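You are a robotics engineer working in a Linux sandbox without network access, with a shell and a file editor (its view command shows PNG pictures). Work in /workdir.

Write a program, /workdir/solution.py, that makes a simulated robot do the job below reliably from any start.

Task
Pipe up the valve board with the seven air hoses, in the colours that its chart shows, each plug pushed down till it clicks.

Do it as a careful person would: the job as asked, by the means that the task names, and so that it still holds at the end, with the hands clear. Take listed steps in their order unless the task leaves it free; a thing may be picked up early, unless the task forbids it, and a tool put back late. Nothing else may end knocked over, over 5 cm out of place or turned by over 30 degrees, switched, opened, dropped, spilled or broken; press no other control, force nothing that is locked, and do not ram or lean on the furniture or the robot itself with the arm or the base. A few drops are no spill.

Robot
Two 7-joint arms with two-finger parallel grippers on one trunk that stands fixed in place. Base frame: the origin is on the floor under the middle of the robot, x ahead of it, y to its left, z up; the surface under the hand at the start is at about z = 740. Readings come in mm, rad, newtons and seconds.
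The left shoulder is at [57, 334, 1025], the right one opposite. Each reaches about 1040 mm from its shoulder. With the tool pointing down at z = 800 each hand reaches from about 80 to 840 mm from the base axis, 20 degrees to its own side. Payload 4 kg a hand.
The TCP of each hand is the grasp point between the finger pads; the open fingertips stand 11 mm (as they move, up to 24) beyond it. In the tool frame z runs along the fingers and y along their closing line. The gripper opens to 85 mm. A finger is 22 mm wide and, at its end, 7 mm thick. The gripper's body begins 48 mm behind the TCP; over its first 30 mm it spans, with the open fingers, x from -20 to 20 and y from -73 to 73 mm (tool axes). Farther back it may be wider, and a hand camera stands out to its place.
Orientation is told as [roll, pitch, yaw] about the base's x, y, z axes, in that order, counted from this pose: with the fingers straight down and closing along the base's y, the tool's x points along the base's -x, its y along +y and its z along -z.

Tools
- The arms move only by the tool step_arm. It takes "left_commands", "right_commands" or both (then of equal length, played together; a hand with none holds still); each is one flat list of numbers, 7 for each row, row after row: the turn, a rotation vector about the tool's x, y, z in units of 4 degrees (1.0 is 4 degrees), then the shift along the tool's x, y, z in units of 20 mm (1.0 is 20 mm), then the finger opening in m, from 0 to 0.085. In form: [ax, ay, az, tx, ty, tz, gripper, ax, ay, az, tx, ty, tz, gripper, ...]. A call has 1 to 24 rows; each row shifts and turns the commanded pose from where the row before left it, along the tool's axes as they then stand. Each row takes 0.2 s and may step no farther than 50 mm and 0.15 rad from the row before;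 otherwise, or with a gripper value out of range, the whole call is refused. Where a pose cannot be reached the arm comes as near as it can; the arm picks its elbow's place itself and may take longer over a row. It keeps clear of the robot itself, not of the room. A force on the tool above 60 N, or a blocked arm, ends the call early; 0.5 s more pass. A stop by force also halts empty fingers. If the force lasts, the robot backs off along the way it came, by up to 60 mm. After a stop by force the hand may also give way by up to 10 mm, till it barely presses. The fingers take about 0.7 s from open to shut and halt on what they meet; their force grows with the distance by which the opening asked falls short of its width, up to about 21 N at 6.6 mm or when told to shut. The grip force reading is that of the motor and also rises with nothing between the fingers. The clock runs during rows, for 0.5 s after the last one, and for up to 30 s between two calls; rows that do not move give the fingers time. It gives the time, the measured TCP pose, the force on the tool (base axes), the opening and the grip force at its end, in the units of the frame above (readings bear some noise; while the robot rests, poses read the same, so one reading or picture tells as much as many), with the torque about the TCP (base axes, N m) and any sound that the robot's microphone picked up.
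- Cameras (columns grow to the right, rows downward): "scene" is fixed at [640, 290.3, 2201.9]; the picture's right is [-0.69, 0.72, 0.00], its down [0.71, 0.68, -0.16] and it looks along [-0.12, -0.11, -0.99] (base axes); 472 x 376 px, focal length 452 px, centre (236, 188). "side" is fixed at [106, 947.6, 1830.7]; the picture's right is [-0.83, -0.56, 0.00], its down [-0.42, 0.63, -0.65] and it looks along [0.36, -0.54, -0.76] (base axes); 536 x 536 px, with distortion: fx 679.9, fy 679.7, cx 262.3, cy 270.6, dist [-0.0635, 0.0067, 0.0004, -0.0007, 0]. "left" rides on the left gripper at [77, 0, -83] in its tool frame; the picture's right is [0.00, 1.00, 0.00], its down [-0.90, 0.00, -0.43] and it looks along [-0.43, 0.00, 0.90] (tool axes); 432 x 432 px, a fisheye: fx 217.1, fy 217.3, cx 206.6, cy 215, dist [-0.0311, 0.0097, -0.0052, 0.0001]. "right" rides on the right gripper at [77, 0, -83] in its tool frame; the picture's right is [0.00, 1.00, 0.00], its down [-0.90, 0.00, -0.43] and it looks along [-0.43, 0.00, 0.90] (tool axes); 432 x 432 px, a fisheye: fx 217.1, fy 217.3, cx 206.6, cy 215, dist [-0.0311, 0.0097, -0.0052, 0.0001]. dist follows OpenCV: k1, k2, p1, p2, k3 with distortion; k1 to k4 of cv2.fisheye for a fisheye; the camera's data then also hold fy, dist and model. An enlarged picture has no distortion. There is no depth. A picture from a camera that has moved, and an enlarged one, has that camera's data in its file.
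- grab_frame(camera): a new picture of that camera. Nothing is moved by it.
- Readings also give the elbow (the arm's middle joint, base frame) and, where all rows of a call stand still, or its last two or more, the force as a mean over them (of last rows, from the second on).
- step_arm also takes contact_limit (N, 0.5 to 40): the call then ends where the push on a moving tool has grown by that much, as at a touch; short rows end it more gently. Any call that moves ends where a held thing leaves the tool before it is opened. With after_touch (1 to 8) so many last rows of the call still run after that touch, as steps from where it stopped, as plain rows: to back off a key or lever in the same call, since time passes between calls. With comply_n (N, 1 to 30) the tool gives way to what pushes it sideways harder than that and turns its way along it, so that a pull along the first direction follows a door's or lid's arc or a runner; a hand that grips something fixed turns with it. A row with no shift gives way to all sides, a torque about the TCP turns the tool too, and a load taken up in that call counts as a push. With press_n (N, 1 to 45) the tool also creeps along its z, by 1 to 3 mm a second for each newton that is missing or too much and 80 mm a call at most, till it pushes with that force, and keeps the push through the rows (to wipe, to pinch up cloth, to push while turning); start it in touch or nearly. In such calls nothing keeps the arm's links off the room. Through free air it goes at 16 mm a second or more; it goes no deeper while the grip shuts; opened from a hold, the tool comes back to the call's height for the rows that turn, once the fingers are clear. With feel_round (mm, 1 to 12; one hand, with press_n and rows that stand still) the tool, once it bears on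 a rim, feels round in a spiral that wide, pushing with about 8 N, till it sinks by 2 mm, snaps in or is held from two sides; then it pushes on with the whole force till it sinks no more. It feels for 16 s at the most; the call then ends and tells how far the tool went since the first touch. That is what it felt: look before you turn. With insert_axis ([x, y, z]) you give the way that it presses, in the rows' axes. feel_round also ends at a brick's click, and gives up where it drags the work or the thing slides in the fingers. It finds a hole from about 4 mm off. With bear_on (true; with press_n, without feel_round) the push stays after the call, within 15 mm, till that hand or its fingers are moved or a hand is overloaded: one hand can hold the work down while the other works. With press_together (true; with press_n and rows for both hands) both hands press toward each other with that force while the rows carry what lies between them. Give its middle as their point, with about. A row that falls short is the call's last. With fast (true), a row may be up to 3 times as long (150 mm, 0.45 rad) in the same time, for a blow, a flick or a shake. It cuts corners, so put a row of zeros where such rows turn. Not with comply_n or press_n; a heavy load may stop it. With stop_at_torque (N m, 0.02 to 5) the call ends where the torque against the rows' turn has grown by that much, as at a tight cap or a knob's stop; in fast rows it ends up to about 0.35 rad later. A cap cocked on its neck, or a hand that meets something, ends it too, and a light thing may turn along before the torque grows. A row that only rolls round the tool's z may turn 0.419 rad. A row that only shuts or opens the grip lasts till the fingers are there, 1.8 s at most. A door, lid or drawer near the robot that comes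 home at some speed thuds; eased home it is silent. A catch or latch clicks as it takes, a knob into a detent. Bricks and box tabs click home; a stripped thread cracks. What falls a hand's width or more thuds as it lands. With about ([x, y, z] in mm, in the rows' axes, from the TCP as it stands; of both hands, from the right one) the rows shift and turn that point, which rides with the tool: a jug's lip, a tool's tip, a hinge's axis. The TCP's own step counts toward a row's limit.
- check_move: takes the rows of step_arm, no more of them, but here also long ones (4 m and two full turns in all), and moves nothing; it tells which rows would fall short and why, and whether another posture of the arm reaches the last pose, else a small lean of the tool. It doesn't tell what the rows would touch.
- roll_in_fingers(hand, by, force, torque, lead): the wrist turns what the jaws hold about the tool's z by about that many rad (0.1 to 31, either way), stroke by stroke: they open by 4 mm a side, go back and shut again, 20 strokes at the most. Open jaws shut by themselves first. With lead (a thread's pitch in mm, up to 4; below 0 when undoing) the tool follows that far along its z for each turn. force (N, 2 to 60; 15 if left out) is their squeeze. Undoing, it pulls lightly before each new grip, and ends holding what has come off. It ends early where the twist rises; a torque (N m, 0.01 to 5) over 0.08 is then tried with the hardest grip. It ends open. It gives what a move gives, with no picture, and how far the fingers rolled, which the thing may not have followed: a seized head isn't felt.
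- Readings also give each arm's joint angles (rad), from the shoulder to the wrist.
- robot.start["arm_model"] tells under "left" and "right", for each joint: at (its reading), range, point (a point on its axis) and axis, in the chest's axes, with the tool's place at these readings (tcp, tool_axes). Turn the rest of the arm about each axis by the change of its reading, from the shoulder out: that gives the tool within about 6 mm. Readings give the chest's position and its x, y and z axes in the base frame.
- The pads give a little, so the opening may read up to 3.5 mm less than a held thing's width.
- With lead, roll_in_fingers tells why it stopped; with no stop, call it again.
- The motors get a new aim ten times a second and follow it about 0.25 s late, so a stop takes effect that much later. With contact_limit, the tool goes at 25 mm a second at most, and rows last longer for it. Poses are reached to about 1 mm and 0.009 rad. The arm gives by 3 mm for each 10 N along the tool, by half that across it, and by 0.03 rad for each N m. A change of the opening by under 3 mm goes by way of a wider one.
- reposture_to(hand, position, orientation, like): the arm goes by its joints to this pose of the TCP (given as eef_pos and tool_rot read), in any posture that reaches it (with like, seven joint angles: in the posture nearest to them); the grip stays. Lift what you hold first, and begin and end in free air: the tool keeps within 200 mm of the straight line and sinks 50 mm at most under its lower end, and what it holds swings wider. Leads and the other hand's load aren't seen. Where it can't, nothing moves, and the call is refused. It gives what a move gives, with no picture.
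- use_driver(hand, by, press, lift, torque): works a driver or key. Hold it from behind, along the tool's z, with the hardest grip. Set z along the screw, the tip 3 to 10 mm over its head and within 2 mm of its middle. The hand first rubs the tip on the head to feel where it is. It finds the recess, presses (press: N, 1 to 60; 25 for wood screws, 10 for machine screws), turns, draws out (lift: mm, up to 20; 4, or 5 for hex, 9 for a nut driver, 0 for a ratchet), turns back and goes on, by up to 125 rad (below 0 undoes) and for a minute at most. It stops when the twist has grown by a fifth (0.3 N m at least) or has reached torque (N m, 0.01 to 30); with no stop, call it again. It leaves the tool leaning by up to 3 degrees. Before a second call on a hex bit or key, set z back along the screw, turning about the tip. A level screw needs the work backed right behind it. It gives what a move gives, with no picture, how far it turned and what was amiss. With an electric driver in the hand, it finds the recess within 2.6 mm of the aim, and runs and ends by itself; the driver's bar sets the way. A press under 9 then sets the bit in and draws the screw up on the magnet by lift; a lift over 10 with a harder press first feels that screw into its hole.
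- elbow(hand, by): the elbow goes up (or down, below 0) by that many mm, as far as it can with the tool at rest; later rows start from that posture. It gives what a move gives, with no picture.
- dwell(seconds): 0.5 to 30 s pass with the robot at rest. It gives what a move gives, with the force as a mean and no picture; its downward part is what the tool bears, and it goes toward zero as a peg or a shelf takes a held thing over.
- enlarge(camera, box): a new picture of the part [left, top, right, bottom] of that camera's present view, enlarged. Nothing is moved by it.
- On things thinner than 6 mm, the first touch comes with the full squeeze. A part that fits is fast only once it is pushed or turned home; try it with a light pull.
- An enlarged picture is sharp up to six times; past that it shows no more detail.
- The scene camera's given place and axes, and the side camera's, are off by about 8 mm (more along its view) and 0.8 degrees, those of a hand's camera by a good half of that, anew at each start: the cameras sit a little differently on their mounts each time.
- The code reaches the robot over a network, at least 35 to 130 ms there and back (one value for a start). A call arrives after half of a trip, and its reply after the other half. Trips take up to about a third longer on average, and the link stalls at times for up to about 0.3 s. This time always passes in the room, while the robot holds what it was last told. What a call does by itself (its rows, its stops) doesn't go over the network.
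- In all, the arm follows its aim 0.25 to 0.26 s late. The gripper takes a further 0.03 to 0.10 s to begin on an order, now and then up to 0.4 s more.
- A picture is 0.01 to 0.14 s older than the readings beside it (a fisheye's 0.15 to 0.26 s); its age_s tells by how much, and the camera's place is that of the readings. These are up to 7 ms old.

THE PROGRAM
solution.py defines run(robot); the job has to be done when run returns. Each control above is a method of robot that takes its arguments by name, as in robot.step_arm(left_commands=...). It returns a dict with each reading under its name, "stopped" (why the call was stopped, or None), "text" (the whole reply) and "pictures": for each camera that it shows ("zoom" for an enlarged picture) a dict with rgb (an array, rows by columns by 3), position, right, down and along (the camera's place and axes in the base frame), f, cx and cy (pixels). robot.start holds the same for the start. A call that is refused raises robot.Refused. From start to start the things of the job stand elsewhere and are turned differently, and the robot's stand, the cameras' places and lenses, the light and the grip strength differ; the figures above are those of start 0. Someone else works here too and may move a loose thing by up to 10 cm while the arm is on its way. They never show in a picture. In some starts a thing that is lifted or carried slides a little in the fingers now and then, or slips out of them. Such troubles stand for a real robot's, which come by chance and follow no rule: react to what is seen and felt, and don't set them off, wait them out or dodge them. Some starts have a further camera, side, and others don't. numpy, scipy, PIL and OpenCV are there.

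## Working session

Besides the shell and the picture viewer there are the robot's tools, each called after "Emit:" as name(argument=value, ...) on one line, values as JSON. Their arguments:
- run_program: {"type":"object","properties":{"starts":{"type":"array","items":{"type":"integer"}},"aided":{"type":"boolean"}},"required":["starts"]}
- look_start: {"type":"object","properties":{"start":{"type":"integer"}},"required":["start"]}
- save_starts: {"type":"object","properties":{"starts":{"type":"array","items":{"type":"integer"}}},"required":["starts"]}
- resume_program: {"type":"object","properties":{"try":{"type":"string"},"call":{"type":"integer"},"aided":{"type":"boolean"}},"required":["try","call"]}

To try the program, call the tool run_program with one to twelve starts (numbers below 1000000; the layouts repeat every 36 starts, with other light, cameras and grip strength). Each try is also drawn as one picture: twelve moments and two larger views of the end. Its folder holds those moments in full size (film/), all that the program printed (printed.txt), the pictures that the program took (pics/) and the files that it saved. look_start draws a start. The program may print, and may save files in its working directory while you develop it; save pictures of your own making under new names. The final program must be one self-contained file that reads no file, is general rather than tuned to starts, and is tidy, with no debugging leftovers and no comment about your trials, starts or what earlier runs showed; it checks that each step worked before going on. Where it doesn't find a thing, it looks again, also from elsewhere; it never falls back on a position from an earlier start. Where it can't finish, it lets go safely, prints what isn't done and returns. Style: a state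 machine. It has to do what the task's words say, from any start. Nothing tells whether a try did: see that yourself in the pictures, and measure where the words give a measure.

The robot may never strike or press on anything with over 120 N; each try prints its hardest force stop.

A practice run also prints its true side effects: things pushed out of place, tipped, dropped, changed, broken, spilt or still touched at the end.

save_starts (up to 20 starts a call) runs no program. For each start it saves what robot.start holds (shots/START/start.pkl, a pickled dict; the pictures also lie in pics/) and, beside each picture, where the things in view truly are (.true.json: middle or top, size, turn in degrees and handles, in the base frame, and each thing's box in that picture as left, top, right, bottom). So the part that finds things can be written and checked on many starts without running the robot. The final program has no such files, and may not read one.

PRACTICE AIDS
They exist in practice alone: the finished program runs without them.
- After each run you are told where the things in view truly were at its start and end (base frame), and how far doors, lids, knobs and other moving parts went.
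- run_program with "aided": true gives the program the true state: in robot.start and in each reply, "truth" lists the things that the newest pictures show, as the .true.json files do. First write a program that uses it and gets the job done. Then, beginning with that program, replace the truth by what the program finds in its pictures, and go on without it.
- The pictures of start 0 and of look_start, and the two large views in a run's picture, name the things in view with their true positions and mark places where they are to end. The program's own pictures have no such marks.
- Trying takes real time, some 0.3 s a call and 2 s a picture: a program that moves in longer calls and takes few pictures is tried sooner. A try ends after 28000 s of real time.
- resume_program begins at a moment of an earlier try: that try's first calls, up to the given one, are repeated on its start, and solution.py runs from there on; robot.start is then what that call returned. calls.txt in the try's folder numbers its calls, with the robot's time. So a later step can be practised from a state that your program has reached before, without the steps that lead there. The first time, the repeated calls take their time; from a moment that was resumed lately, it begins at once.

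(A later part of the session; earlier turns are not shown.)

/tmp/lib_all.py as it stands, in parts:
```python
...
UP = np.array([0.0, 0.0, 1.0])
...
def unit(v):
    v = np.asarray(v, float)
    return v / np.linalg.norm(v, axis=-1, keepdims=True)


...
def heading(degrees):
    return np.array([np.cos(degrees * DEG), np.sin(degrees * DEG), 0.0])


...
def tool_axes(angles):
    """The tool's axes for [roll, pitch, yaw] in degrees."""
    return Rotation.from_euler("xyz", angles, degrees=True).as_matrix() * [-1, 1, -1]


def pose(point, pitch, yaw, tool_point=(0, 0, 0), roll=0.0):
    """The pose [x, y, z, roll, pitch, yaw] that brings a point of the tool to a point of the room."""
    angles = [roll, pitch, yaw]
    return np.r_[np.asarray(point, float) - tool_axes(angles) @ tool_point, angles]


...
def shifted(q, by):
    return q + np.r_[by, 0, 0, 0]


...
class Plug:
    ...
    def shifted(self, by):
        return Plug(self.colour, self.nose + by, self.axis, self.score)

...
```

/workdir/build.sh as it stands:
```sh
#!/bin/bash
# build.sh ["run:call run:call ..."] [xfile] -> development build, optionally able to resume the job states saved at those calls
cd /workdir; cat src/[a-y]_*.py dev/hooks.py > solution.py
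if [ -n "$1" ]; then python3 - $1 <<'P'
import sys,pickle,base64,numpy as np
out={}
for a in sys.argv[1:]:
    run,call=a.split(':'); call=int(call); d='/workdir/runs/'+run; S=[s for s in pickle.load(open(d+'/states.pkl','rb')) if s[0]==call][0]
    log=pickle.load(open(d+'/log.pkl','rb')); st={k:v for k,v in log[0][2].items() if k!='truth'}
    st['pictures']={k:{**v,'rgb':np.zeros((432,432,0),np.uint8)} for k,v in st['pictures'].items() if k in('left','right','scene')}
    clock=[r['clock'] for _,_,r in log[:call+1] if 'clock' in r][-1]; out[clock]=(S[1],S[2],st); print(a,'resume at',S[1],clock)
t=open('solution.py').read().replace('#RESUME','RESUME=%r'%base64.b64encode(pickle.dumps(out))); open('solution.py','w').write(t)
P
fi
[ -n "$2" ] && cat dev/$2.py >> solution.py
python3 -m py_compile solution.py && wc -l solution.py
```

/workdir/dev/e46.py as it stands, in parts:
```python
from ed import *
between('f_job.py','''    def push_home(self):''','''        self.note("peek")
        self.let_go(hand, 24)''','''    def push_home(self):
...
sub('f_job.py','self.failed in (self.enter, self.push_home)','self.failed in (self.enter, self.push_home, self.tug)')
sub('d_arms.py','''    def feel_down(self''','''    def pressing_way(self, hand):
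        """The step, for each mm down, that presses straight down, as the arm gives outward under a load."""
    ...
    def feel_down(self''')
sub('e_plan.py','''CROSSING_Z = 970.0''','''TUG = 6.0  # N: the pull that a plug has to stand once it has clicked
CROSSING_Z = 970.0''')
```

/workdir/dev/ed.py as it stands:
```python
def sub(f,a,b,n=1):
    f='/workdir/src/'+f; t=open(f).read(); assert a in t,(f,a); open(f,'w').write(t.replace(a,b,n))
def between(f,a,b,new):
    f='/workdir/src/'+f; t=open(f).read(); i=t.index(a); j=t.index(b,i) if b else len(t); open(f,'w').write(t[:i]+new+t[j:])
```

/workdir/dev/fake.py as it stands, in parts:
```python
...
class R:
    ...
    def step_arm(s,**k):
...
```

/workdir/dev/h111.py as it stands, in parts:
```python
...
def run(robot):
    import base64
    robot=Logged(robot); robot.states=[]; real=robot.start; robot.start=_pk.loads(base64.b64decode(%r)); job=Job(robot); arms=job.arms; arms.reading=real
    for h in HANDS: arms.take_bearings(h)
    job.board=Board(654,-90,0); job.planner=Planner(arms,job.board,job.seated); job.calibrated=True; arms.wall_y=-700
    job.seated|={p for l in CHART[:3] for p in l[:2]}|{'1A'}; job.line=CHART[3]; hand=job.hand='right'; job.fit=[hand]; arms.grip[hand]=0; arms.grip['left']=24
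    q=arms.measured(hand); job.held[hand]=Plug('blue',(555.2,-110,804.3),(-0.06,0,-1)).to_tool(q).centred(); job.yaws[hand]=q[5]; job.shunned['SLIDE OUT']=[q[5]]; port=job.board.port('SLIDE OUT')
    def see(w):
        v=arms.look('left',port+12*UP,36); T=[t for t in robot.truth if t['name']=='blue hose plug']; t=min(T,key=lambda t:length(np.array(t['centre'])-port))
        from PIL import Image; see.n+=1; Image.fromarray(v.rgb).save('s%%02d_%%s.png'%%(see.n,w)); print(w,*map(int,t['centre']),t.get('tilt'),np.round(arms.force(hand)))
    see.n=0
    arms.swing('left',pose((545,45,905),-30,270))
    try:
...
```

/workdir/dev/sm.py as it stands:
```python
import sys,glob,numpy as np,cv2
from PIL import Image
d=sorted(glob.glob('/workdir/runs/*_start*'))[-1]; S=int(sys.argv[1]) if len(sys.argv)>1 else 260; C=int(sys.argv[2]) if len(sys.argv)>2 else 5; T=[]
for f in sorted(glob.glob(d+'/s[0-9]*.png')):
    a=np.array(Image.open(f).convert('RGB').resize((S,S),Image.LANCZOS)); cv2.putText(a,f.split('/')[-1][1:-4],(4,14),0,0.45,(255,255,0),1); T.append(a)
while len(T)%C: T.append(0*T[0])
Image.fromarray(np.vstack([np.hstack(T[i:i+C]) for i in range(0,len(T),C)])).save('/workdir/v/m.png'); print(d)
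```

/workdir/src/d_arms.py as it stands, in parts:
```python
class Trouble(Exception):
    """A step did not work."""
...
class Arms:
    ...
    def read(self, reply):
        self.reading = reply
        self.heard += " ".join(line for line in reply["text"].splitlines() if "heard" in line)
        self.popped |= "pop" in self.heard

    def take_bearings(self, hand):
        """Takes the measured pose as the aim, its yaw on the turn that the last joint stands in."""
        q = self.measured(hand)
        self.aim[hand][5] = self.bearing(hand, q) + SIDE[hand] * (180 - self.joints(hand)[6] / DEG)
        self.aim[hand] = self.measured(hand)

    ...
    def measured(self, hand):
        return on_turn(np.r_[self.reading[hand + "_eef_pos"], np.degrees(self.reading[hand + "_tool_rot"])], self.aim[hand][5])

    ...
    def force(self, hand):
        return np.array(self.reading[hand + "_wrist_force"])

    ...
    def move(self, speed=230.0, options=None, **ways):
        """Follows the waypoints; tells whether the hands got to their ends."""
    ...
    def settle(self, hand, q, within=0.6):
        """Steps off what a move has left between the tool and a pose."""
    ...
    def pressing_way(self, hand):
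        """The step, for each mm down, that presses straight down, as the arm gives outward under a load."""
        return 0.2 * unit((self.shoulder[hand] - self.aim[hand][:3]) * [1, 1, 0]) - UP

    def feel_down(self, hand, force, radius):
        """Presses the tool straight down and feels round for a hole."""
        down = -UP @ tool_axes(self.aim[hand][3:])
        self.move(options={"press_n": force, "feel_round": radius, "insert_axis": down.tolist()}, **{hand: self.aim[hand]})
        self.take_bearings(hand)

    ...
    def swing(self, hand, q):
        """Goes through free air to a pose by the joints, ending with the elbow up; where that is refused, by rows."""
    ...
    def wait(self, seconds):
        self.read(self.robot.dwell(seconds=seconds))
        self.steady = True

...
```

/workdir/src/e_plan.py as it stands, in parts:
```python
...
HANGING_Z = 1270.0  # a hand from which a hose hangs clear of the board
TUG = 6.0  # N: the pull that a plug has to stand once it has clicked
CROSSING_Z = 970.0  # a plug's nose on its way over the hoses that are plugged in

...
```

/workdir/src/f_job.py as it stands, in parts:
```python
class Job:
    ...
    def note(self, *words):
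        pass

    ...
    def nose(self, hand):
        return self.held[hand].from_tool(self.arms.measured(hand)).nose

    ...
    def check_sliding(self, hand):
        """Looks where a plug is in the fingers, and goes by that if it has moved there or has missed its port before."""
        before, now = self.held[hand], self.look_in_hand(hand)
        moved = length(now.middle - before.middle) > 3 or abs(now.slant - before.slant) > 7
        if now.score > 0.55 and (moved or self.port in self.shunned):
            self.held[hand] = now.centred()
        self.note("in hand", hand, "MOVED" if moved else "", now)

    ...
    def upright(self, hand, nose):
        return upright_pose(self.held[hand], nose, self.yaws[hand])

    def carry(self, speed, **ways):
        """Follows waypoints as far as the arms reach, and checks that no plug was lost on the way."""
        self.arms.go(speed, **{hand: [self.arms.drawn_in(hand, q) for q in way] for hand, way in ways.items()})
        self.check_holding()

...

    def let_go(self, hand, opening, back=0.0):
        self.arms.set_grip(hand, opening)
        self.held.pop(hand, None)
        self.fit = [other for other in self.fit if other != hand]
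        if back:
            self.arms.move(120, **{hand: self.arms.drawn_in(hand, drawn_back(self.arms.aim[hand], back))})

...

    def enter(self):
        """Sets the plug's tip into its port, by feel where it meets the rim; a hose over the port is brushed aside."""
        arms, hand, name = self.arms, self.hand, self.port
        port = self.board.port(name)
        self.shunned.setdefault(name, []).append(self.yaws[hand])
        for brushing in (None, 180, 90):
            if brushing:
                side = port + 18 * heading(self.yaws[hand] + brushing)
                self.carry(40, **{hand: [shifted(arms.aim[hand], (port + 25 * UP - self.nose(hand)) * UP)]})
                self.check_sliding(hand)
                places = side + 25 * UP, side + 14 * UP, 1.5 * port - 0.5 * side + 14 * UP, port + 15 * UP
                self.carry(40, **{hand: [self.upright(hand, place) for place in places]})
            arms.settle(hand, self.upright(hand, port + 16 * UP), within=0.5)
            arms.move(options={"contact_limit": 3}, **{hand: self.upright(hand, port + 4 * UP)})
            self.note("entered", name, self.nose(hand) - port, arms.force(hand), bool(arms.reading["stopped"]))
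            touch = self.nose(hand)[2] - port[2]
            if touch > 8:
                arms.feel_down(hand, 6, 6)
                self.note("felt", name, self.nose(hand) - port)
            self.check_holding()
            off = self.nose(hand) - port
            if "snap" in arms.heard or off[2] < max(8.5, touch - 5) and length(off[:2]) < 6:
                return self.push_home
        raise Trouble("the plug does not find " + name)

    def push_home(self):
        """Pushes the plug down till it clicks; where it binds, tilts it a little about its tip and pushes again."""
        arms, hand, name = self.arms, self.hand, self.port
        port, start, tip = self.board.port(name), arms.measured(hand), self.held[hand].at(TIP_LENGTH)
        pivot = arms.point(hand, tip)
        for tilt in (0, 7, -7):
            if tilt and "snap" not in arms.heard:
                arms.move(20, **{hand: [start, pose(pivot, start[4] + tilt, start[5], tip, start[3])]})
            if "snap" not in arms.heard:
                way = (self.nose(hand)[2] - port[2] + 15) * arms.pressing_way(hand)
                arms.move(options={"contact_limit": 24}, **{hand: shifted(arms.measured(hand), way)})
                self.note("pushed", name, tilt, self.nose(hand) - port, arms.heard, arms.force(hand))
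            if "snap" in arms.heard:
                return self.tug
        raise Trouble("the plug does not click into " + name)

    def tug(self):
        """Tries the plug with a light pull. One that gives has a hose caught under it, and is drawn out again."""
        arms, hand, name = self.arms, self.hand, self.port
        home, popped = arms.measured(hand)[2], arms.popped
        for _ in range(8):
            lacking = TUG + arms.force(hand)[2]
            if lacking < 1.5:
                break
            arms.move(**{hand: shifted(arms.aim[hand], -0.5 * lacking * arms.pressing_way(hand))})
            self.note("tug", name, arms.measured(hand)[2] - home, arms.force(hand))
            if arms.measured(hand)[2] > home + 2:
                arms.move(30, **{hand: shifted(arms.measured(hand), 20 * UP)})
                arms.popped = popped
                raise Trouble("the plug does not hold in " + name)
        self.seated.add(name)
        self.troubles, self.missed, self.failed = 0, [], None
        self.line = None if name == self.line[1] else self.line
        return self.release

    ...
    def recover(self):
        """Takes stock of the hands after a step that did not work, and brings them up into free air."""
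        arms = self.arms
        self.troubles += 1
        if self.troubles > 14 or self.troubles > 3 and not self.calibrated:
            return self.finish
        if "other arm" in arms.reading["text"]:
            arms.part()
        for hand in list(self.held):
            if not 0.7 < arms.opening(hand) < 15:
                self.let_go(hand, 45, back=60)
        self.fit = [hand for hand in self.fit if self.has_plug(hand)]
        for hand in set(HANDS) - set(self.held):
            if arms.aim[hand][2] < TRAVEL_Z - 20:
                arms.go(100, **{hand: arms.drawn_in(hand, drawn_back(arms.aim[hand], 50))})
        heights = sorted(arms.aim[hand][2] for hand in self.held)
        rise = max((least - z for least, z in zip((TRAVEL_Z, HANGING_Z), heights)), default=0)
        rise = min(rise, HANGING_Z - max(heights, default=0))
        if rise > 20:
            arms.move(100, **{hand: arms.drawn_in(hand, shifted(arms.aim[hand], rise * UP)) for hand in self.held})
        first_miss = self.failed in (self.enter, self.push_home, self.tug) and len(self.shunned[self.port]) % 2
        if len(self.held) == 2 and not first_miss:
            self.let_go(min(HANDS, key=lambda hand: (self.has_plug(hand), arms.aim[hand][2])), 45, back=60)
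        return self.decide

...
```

View /workdir/v/m.png

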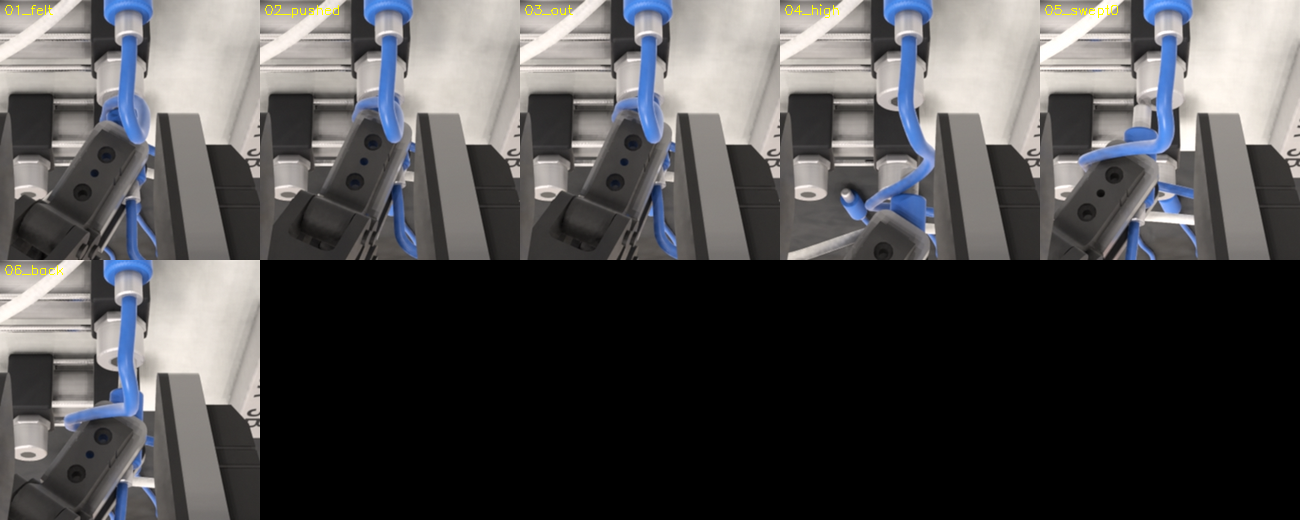

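```bash
cd /workdir && cat > dev/e47.py <<'P'
from ed import *
between('f_job.py','''    def enter(self):''','''            arms.settle(hand, self.upright(hand, port + 16 * UP), within=0.5)''','''    def enter(self):
        """Sets the plug's tip into its port, by feel where it meets the rim; after a miss it brushes hoses aside first."""
        arms, hand, name = self.arms, self.hand, self.port
        port, tries = self.board.port(name), self.shunned.setdefault(name, [])
        brushings = ((180, 90), (90, 180))[len(tries) % 2 == 0] if tries else (None, 180, 90)
        tries.append(self.yaws[hand])
        for brushing in brushings:
            if brushing:
                self.brush(hand, port, 18 * heading(self.yaws[hand] + brushing))
''')
sub('f_job.py','''        brushings = ((180, 90), (90, 180))[len(tries) % 2 == 0] if tries else (None, 180, 90)
''','''        brushings = (None, 180, 90) if not tries else (180, 90) if len(tries) % 2 else (90, 180)
''')
sub('f_job.py','''    def let_go(self, hand, opening''','''    def brush(self, hand, port, aside):
        """Sweeps the held plug low over a port from one side, to get a hose off the port or out from under the plug."""
        self.carry(40, **{hand: [shifted(self.arms.aim[hand], (port + 25 * UP - self.nose(hand)) * UP)]})
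        self.check_sliding(hand)
        shifts = aside + 25 * UP, aside + 14 * UP, -0.6 * aside + 14 * UP, 15 * UP
        self.carry(40, **{hand: [self.upright(hand, port + shift) for shift in shifts]})

    def let_go(self, hand, opening''')
P
./py dev/e47.py; cat > dev/body.py <<'P'
r=real; d=np.array(4*unit((np.array([57,-334,0])-port)*[1,1,0])-19.5*UP)@tool_axes(np.degrees(r['right_tool_rot']))/20
arms.read(robot.step_arm(right_commands=[0,0,0,*map(float,d),0.0],contact_limit=24)); arms.take_bearings(hand); print(arms.heard,arms.force(hand))
state=job.tug if 'snap' in arms.heard else job.push_home
arms.swing('left',pose((545,45,905),-30,270)); see('pushed'); job.rest=lambda *a: None
for _ in range(22):
    name=state.__name__
    try: state=state()
    except Trouble as t: print(t); job.failed,state=state,job.recover
    if name in('enter','tug','release'): see(name)
    if name=='release': break
print('popped',arms.popped)
P
sed -i "/^    arms.swing('left',pose((545,45,905),-30,270))$/d" dev/h111.py; ./py dev/h111.py && ./build.sh "" x12
```

```text
1868 solution.py
```

Emit:
resume_program(try="041_start111", call=466, aided=true)

```text
start 111: the program ran to its end; ended at 755 s after 13 calls; force stops 0; side effects: none; picture: runs/048_start111/film.png
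truly, at the start (base frame, mm): red air hose middle [393.0, 251.0, 743.0]; red hose plug middle [413.0, 140.0, 746.0], turned -161.0 degrees; red hose plug middle [450.0, 153.0, 746.0], turned 20.0 degrees; blue air hose middle [539.0, 287.0, 743.0]; blue hose plug middle [501.0, 180.0, 746.0], turned 170.0 degrees; blue hose plug middle [540.0, 173.0, 746.0], turned -9.0 degrees; blue air hose middle [569.0, -469.0, 743.0]; blue hose plug middle [527.0, -363.0, 746.0], turned -169.0 degrees; blue hose plug middle [566.0, -355.0, 746.0], turned 12.0 degrees; blue air hose middle [672.0, 273.0, 743.0]; blue hose plug middle [675.0, 159.0, 746.0], turned -168.0 degrees; blue hose plug middle [714.0, 168.0, 746.0], turned -169.0 degrees; white air hose middle [470.0, -433.0, 743.0]; white hose plug middle [403.0, -340.0, 746.0], turned -155.0 degrees; white hose plug middle [439.0, -323.0, 746.0], turned -155.0 degrees; white air hose middle [611.0, 318.0, 743.0]
truly, at the end (base frame, mm): red air hose middle [393.0, 251.0, 743.0]; red hose plug middle [413.0, 140.0, 746.0], turned -161.0 degrees; red hose plug middle [450.0, 153.0, 746.0], turned 20.0 degrees; blue air hose middle [587.0, -108.0, 847.0]; blue hose plug middle [654.0, -90.0, 800.0], turned 87.0 degrees; blue hose plug middle [555.0, -10.0, 810.0], turned 63.0 degrees; blue air hose middle [569.0, -469.0, 743.0]; blue hose plug middle [527.0, -363.0, 746.0], turned -169.0 degrees; blue hose plug middle [566.0, -355.0, 746.0], turned 12.0 degrees; blue air hose middle [653.0, -88.0, 862.0]; blue hose plug middle [654.0, 10.0, 800.0], turned 82.0 degrees; blue hose plug middle [556.0, -110.0, 810.0], turned 78.0 degrees; white air hose middle [574.0, -50.0, 824.0]; white hose plug middle [469.0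, -9.0, 810.0], turned 102.0 degrees; white hose plug middle [654.0, -130.0, 800.0], turned 13.0 degrees; white air hose middle [581.0, -111.0, 846.0]
 [0.3 0.2 2.8]
pushed 557 -110 812 4 [2. 1. 3.]
tug 556 -110 810 4 [ 2.  2. -4.]
release 556 -110 810 2 [-1.  0. -0.]
popped False
```

```bash
cd /workdir && cp old/final_041.py solution.py; ./py dev/sm.py; grep -E "tug|pushed|entered|felt|heard|cylinder" $(ls -d runs/*_start111 | tail -1)/notes.txt | sed -E 's/ +/ /g' | cut -d' ' -f5- | cut -c1-90
```

```text
/workdir/runs/048_start111
>> heard: snap
pushed SLIDE OUT 0 [-0. 0.3 -0.9] heard: snap [ 1.3 -0.2 1.2]
tug SLIDE OUT 0.1 [ 2. 1.3 -5.9]
```

View /workdir/v/m.png

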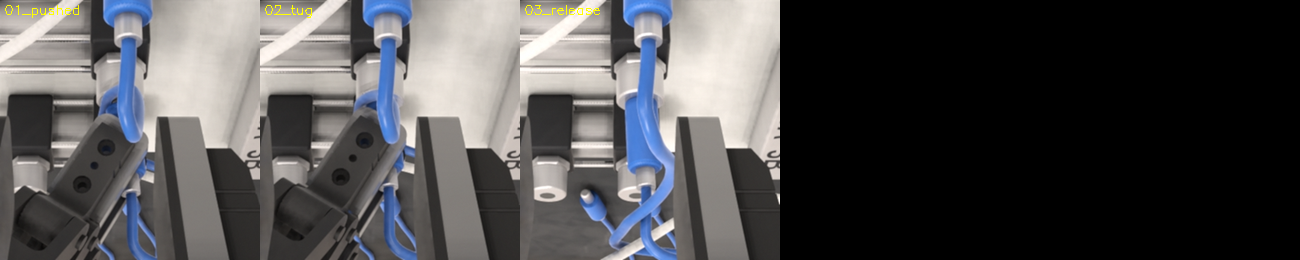

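```bash
cd /workdir && sed -i "s/(555.2,-110,804.3)/(555.6,-110,799.6)/" dev/h111.py && cat > dev/body.py <<'P'
state=job.tug; print(arms.force(hand))
arms.swing('left',pose((545,45,905),-30,270)); see('pushed'); job.rest=lambda *a: None
for _ in range(22):
    name=state.__name__
    try: state=state()
    except Trouble as t: print(t); job.failed,state=state,job.recover
    if name in('enter','tug','release'): see(name)
    if name=='release': break
print('popped',arms.popped)
P
./py dev/h111.py && ./build.sh "" x12
```

```text
1866 solution.py
```

Emit:
resume_program(try="041_start111", call=467, aided=true)

```text
start 111: the program ran to its end; ended at 754 s after 12 calls; force stops 0; side effects: none; picture: runs/049_start111/film.png
truly, at the start (base frame, mm): red air hose middle [393.0, 251.0, 743.0]; red hose plug middle [413.0, 140.0, 746.0], turned -161.0 degrees; red hose plug middle [450.0, 153.0, 746.0], turned 20.0 degrees; blue air hose middle [539.0, 287.0, 743.0]; blue hose plug middle [501.0, 180.0, 746.0], turned 170.0 degrees; blue hose plug middle [540.0, 173.0, 746.0], turned -9.0 degrees; blue air hose middle [569.0, -469.0, 743.0]; blue hose plug middle [527.0, -363.0, 746.0], turned -169.0 degrees; blue hose plug middle [566.0, -355.0, 746.0], turned 12.0 degrees; blue air hose middle [672.0, 273.0, 743.0]; blue hose plug middle [675.0, 159.0, 746.0], turned -168.0 degrees; blue hose plug middle [714.0, 168.0, 746.0], turned -169.0 degrees; white air hose middle [470.0, -433.0, 743.0]; white hose plug middle [403.0, -340.0, 746.0], turned -155.0 degrees; white hose plug middle [439.0, -323.0, 746.0], turned -155.0 degrees; white air hose middle [611.0, 318.0, 743.0]
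truly, at the end (base frame, mm): red air hose middle [393.0, 251.0, 743.0]; red hose plug middle [413.0, 140.0, 746.0], turned -161.0 degrees; red hose plug middle [450.0, 153.0, 746.0], turned 20.0 degrees; blue air hose middle [586.0, -103.0, 827.0]; blue hose plug middle [654.0, -90.0, 800.0], turned 87.0 degrees; blue hose plug middle [555.0, -10.0, 810.0], turned 63.0 degrees; blue air hose middle [569.0, -469.0, 743.0]; blue hose plug middle [527.0, -363.0, 746.0], turned -169.0 degrees; blue hose plug middle [566.0, -355.0, 746.0], turned 12.0 degrees; blue air hose middle [655.0, -89.0, 857.0]; blue hose plug middle [654.0, 10.0, 800.0], turned 82.0 degrees; blue hose plug middle [556.0, -110.0, 814.0], turned 79.0 degrees; white air hose middle [574.0, -50.0, 824.0]; white hose plug middle [469.0, -9.0, 810.0], turned 102.0 degrees; white hose plug middle [654.0, -130.0, 800.0], turned 13.0 degrees; white air hose middle [581.0, -112.0, 853.0]
[0.9 0.2 1.7]
pushed 557 -110 812 5 [3. 1. 3.]
tug 557 -110 814 5 [ 3.  2. -5.]
release 556 -110 814 3 [0. 0. 0.]
popped False
```

```bash
cd /workdir && cp old/final_041.py solution.py; ./py dev/sm.py; grep -E "tug|pushed|entered|felt|heard|cylinder" $(ls -d runs/*_start111 | tail -1)/notes.txt | sed -E 's/ +/ /g' | cut -d' ' -f5- | cut -c1-90
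```

```text
/workdir/runs/049_start111
tug SLIDE OUT 1.2 [ 4.5 1.7 -4.5]
tug SLIDE OUT 1.7 [ 2. 1.9 -5.1]
```

View /workdir/v/m.png

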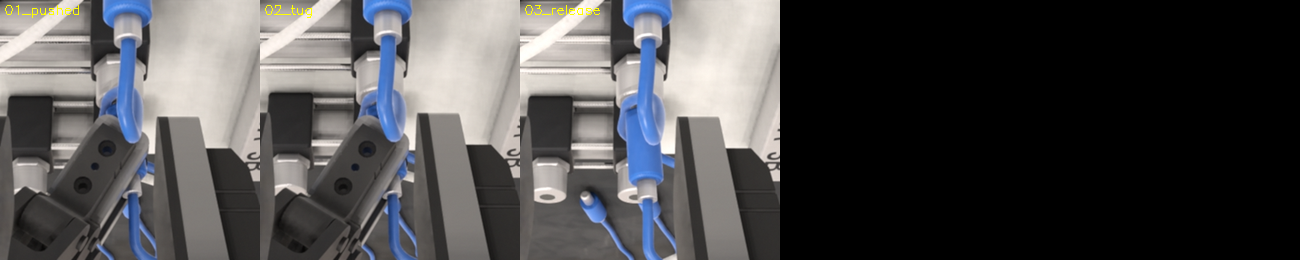

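```bash
cd /workdir && cat > dev/e48.py <<'P'
from ed import *
between('f_job.py','''        for _ in range(8):
            lacking''','''                arms.move(30, **{hand: shifted(arms.measured(hand), 20 * UP)})''','''        for _ in range(6):
            lacking = TUG + arms.force(hand)[2]
            if lacking < 1.2:
                break
            arms.move(**{hand: shifted(arms.aim[hand], -0.45 * lacking * arms.pressing_way(hand))})
            arms.wait(0.5)
            self.note("tug", name, arms.measured(hand)[2] - home, arms.force(hand))
            if arms.measured(hand)[2] > home + 0.7:
''')
P
./py dev/e48.py; ./build.sh "" x12
```

```text
1867 solution.py
```

Emit:
resume_program(try="041_start111", call=467, aided=true)

```text
start 111: the program ran to its end; ended at 753 s after 11 calls; force stops 0; side effects: none; picture: runs/050_start111/film.png
truly, at the start (base frame, mm): red air hose middle [393.0, 251.0, 743.0]; red hose plug middle [413.0, 140.0, 746.0], turned -161.0 degrees; red hose plug middle [450.0, 153.0, 746.0], turned 20.0 degrees; blue air hose middle [539.0, 287.0, 743.0]; blue hose plug middle [501.0, 180.0, 746.0], turned 170.0 degrees; blue hose plug middle [540.0, 173.0, 746.0], turned -9.0 degrees; blue air hose middle [569.0, -469.0, 743.0]; blue hose plug middle [527.0, -363.0, 746.0], turned -169.0 degrees; blue hose plug middle [566.0, -355.0, 746.0], turned 12.0 degrees; blue air hose middle [672.0, 273.0, 743.0]; blue hose plug middle [675.0, 159.0, 746.0], turned -168.0 degrees; blue hose plug middle [714.0, 168.0, 746.0], turned -169.0 degrees; white air hose middle [470.0, -433.0, 743.0]; white hose plug middle [403.0, -340.0, 746.0], turned -155.0 degrees; white hose plug middle [439.0,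 -323.0, 746.0], turned -155.0 degrees; white air hose middle [611.0, 318.0, 743.0]
truly, at the end (base frame, mm): red air hose middle [393.0, 251.0, 743.0]; red hose plug middle [413.0, 140.0, 746.0], turned -161.0 degrees; red hose plug middle [450.0, 153.0, 746.0], turned 20.0 degrees; blue air hose middle [586.0, -103.0, 827.0]; blue hose plug middle [654.0, -90.0, 800.0], turned 87.0 degrees; blue hose plug middle [555.0, -10.0, 810.0], turned 63.0 degrees; blue air hose middle [569.0, -469.0, 743.0]; blue hose plug middle [527.0, -363.0, 746.0], turned -169.0 degrees; blue hose plug middle [566.0, -355.0, 746.0], turned 12.0 degrees; blue air hose middle [655.0, -88.0, 857.0]; blue hose plug middle [654.0, 11.0, 800.0], turned 82.0 degrees; blue hose plug middle [556.0, -110.0, 813.0], turned 78.0 degrees; white air hose middle [574.0, -50.0, 824.0]; white hose plug middle [469.0, -9.0, 810.0], turned 102.0 degrees; white hose plug middle [654.0, -130.0, 800.0], turned 13.0 degrees; white air hose middle [581.0, -112.0, 851.0]
[0.9 0.2 1.7]
pushed 557 -110 812 5 [3. 1. 3.]
tug 557 -110 813 5 [ 4.  2. -6.]
release 556 -110 813 4 [-0. -0.  0.]
popped False
```

```bash
cd /workdir && cp old/final_041.py solution.py; ./py dev/sm.py; grep -E "tug|pushed|entered|felt|heard|cylinder" $(ls -d runs/*_start111 | tail -1)/notes.txt | sed -E 's/ +/ /g' | cut -d' ' -f5- | cut -c1-90
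```

```text
/workdir/runs/050_start111
tug SLIDE OUT 0.2 [ 3.6 2.5 -6. ]
```

View /workdir/v/m.png

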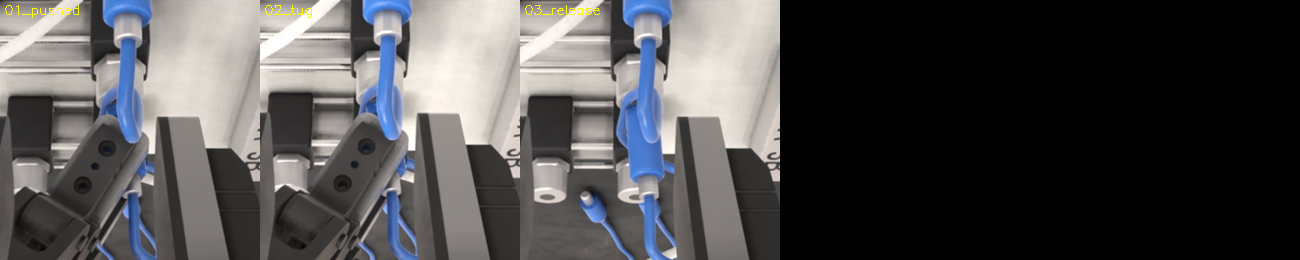

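```bash
cd /workdir && cat > dev/e49.py <<'P'
from ed import *
between('f_job.py','''    def tug(self):''','''        self.seated.add(name)''','''    def try_hold(self):
        """Presses the plug and then pulls it lightly. One that gives has a hose caught under it, and is drawn out again."""
        arms, hand, name = self.arms, self.hand, self.port
        popped, pressed = arms.popped, arms.bear(hand, 20)
        self.note("pressed", name, self.nose(hand)[2] - self.board.port(name)[2], arms.force(hand))
        given = arms.bear(hand, -5) - pressed
        self.note("tug", name, given, arms.force(hand))
        if given > 0.7:
            arms.move(30, **{hand: shifted(arms.measured(hand), 20 * UP)})
            arms.popped = popped
            raise Trouble("the plug does not hold in " + name)
''')
sub('f_job.py','return self.tug','return self.try_hold')
sub('f_job.py','self.push_home, self.tug)','self.push_home, self.try_hold)')
sub('e_plan.py','''TUG = 6.0  # N: the pull that a plug has to stand once it has clicked
''','')
sub('d_arms.py','''    def feel_down(self''','''    def bear(self, hand, force):
        """Presses down on what a hand holds with a force (N), or pulls if that is below 0; gives the hand's height then."""
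        for _ in range(4):
            lacking = force - self.force(hand)[2]
            if lacking * np.sign(force) < 0.15 * abs(force):
                break
            self.move(**{hand: shifted(self.aim[hand], 0.45 * lacking * self.pressing_way(hand))})
            self.wait(0.5)
        return self.measured(hand)[2]

    def feel_down(self''')
P
./py dev/e49.py; sed -i "s/job.tug/job.try_hold/; s/'tug'/'try_hold'/" dev/body.py; ./py dev/h111.py; ./build.sh "" x12
```

```text
1872 solution.py
```

Emit:
resume_program(try="041_start111", call=467, aided=true)

```text
start 111: the program ran to its end; ended at 763 s after 21 calls; force stops 0; side effects: none; picture: runs/051_start111/film.png
truly, at the start (base frame, mm): red air hose middle [393.0, 251.0, 743.0]; red hose plug middle [413.0, 140.0, 746.0], turned -161.0 degrees; red hose plug middle [450.0, 153.0, 746.0], turned 20.0 degrees; blue air hose middle [539.0, 287.0, 743.0]; blue hose plug middle [501.0, 180.0, 746.0], turned 170.0 degrees; blue hose plug middle [540.0, 173.0, 746.0], turned -9.0 degrees; blue air hose middle [569.0, -469.0, 743.0]; blue hose plug middle [527.0, -363.0, 746.0], turned -169.0 degrees; blue hose plug middle [566.0, -355.0, 746.0], turned 12.0 degrees; blue air hose middle [672.0, 273.0, 743.0]; blue hose plug middle [675.0, 159.0, 746.0], turned -168.0 degrees; blue hose plug middle [714.0, 168.0, 746.0], turned -169.0 degrees; white air hose middle [470.0, -433.0, 743.0]; white hose plug middle [403.0, -340.0, 746.0], turned -155.0 degrees; white hose plug middle [439.0, -323.0, 746.0], turned -155.0 degrees; white air hose middle [611.0, 318.0, 743.0]
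truly, at the end (base frame, mm): red air hose middle [393.0, 251.0, 743.0]; red hose plug middle [413.0, 140.0, 746.0], turned -161.0 degrees; red hose plug middle [450.0, 153.0, 746.0], turned 20.0 degrees; blue air hose middle [589.0, -108.0, 840.0]; blue hose plug middle [654.0, -90.0, 800.0], turned 87.0 degrees; blue hose plug middle [555.0, -10.0, 810.0], turned 63.0 degrees; blue air hose middle [569.0, -469.0, 743.0]; blue hose plug middle [527.0, -363.0, 746.0], turned -169.0 degrees; blue hose plug middle [566.0, -355.0, 746.0], turned 12.0 degrees; blue air hose middle [654.0, -89.0, 858.0]; blue hose plug middle [654.0, 10.0, 800.0], turned 82.0 degrees; blue hose plug middle [556.0, -110.0, 812.0], turned 78.0 degrees; white air hose middle [574.0, -50.0, 824.0]; white hose plug middle [469.0, -9.0, 810.0], turned 102.0 degrees; white hose plug middle [654.0, -130.0, 800.0], turned 13.0 degrees; white air hose middle [582.0, -111.0, 850.0]
[0.9 0.2 1.7]
pushed 557 -110 812 5 [3. 1. 3.]
try_hold 557 -110 812 5 [ 4.  0. -7.]
release 556 -110 812 2 [ 1.  0. -0.]
popped False
```

```bash
cd /workdir && cp old/final_041.py solution.py; ./py dev/sm.py; grep -E "tug|pushed|pressed|entered|felt|heard|cylinder" $(ls -d runs/*_start111 | tail -1)/notes.txt | sed -E 's/ +/ /g' | cut -d' ' -f5- | cut -c1-90
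```

```text
/workdir/runs/051_start111
pressed SLIDE OUT 0.23 [-0.3 -1.1 21.1]
tug SLIDE OUT 0.2 [ 3.9 0.4 -6.7]
```

View /workdir/v/m.png

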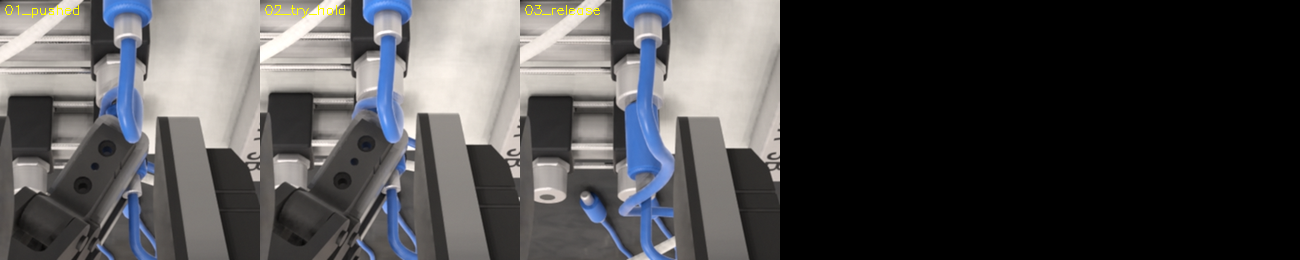

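```bash
cd /workdir && ls && ls src old dev && cmp solution.py old/final_041.py && echo same && diff -r src old/src_041 | head -200
```

```text
__pycache__
build.sh
dev
final.sh
old
pics
py
runs
shots
solution.py
src
start0
v
dev:
all.sh
an1.py
an2.py
an3.py
ba.pkl
base.py
base2.py
boards.pkl
body.py
cl.py
cl2.py
common.py
dr.py
e1.py
e2.py
e3.py
e40.py
e41.py
e42.py
e43.py
e44.py
e45.py
e46.py
e47.py
e48.py
e49.py
ed.py
ends.py
f1.py
fake.py
h1.py
h10.py
h111.py
h2.py
h3.py
h4.py
h5.py
h6.py
h7.py
h8.py
h9.py
hang.py
hooks.py
i1.py
i2.py
ik1.py
lay.py
ld.py
lib.py
mosaic.py
n.sh
obs.pkl
p1.py
p2.py
p3.py
p4.py
pics.py
q1.py
q2.py
rl.py
show.py
sm.py
sv.py
t1.py
t2.py
t3.py
t4.py
t5.py
t6.py
takes.py
tm.py
unused.py
w.sh
x1.py
x10.py
x11.py
x12.py
x2.py
x3.py
x4.py
x5.py
x6.py
x7.py
x8.py
x9.py

old:
final_041.py
src_033
src_038
src_041
src_043
src_handover
src_standing
src_together

src:
a_geometry.py
b_board.py
c_hanging.py
c_held.py
c_plugs.py
c_runs.py
d_arms.py
e_plan.py
f_job.py
same
diff -r src/d_arms.py old/src_041/d_arms.py
172,185d171
<     def pressing_way(self, hand):
<         """The step, for each mm down, that presses straight down, as the arm gives outward under a load."""
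<         return 0.2 * unit((self.shoulder[hand] - self.aim[hand][:3]) * [1, 1, 0]) - UP
< 
<     def bear(self, hand, force):
<         """Presses down on what a hand holds with a force (N), or pulls if that is below 0; gives the hand's height then."""
<         for _ in range(4):
<             lacking = force - self.force(hand)[2]
<             if lacking * np.sign(force) < 0.15 * abs(force):
<                 break
<             self.move(**{hand: shifted(self.aim[hand], 0.45 * lacking * self.pressing_way(hand))})
<             self.wait(0.5)
<         return self.measured(hand)[2]
< 
diff -r src/f_job.py old/src_041/f_job.py
122,128d121
<     def brush(self, hand, port, aside):
<         """Sweeps the held plug low over a port from one side, to get a hose off the port or out from under the plug."""
<         self.carry(40, **{hand: [shifted(self.arms.aim[hand], (port + 25 * UP - self.nose(hand)) * UP)]})
<         self.check_sliding(hand)
<         shifts = aside + 25 * UP, aside + 14 * UP, -0.6 * aside + 14 * UP, 15 * UP
<         self.carry(40, **{hand: [self.upright(hand, port + shift) for shift in shifts]})
< 
467c460
<         """Sets the plug's tip into its port, by feel where it meets the rim; after a miss it brushes hoses aside first."""
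---
>         """Sets the plug's tip into its port, by feel where it meets the rim; a hose over the port is brushed aside."""
469,472c462,464
<         port, tries = self.board.port(name), self.shunned.setdefault(name, [])
<         brushings = (None, 180, 90) if not tries else (180, 90) if len(tries) % 2 else (90, 180)
<         tries.append(self.yaws[hand])
<         for brushing in brushings:
---
>         port = self.board.port(name)
>         self.shunned.setdefault(name, []).append(self.yaws[hand])
>         for brushing in (None, 180, 90):
474c466,470
<                 self.brush(hand, port, 18 * heading(self.yaws[hand] + brushing))
---
>                 side = port + 18 * heading(self.yaws[hand] + brushing)
>                 self.carry(40, **{hand: [shifted(arms.aim[hand], (port + 25 * UP - self.nose(hand)) * UP)]})
>                 self.check_sliding(hand)
>                 places = side + 25 * UP, side + 14 * UP, 1.5 * port - 0.5 * side + 14 * UP, port + 15 * UP
>                 self.carry(40, **{hand: [self.upright(hand, place) for place in places]})
492c488
<         pivot = arms.point(hand, tip)
---
>         pivot, inward = arms.point(hand, tip), unit((arms.shoulder[hand] - port) * [1, 1, 0])
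497c493
<                 way = (self.nose(hand)[2] - port[2] + 15) * arms.pressing_way(hand)
---
>                 way = 4 * inward + (port - 15 * UP - self.nose(hand)) * UP
501c497,500
<                 return self.try_hold
---
>                 self.seated.add(name)
>                 self.troubles, self.missed, self.failed = 0, [], None
>                 self.line = None if name == self.line[1] else self.line
>                 return self.release
504,519d502
<     def try_hold(self):
<         """Presses the plug and then pulls it lightly. One that gives has a hose caught under it, and is drawn out again."""
<         arms, hand, name = self.arms, self.hand, self.port
<         popped, pressed = arms.popped, arms.bear(hand, 20)
<         self.note("pressed", name, self.nose(hand)[2] - self.board.port(name)[2], arms.force(hand))
<         given = arms.bear(hand, -5) - pressed
<         self.note("tug", name, given, arms.force(hand))
<         if given > 0.7:
<             arms.move(30, **{hand: shifted(arms.measured(hand), 20 * UP)})
<             arms.popped = popped
<             raise Trouble("the plug does not hold in " + name)
<         self.seated.add(name)
<         self.troubles, self.missed, self.failed = 0, [], None
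<         self.line = None if name == self.line[1] else self.line
<         return self.release
< 
521a505
>         arms.move(**{hand: arms.measured(hand)})
572c556
<         first_miss = self.failed in (self.enter, self.push_home, self.try_hold) and len(self.shunned[self.port]) % 2
---
>         first_miss = self.failed in (self.enter, self.push_home) and len(self.shunned[self.port]) % 2
```

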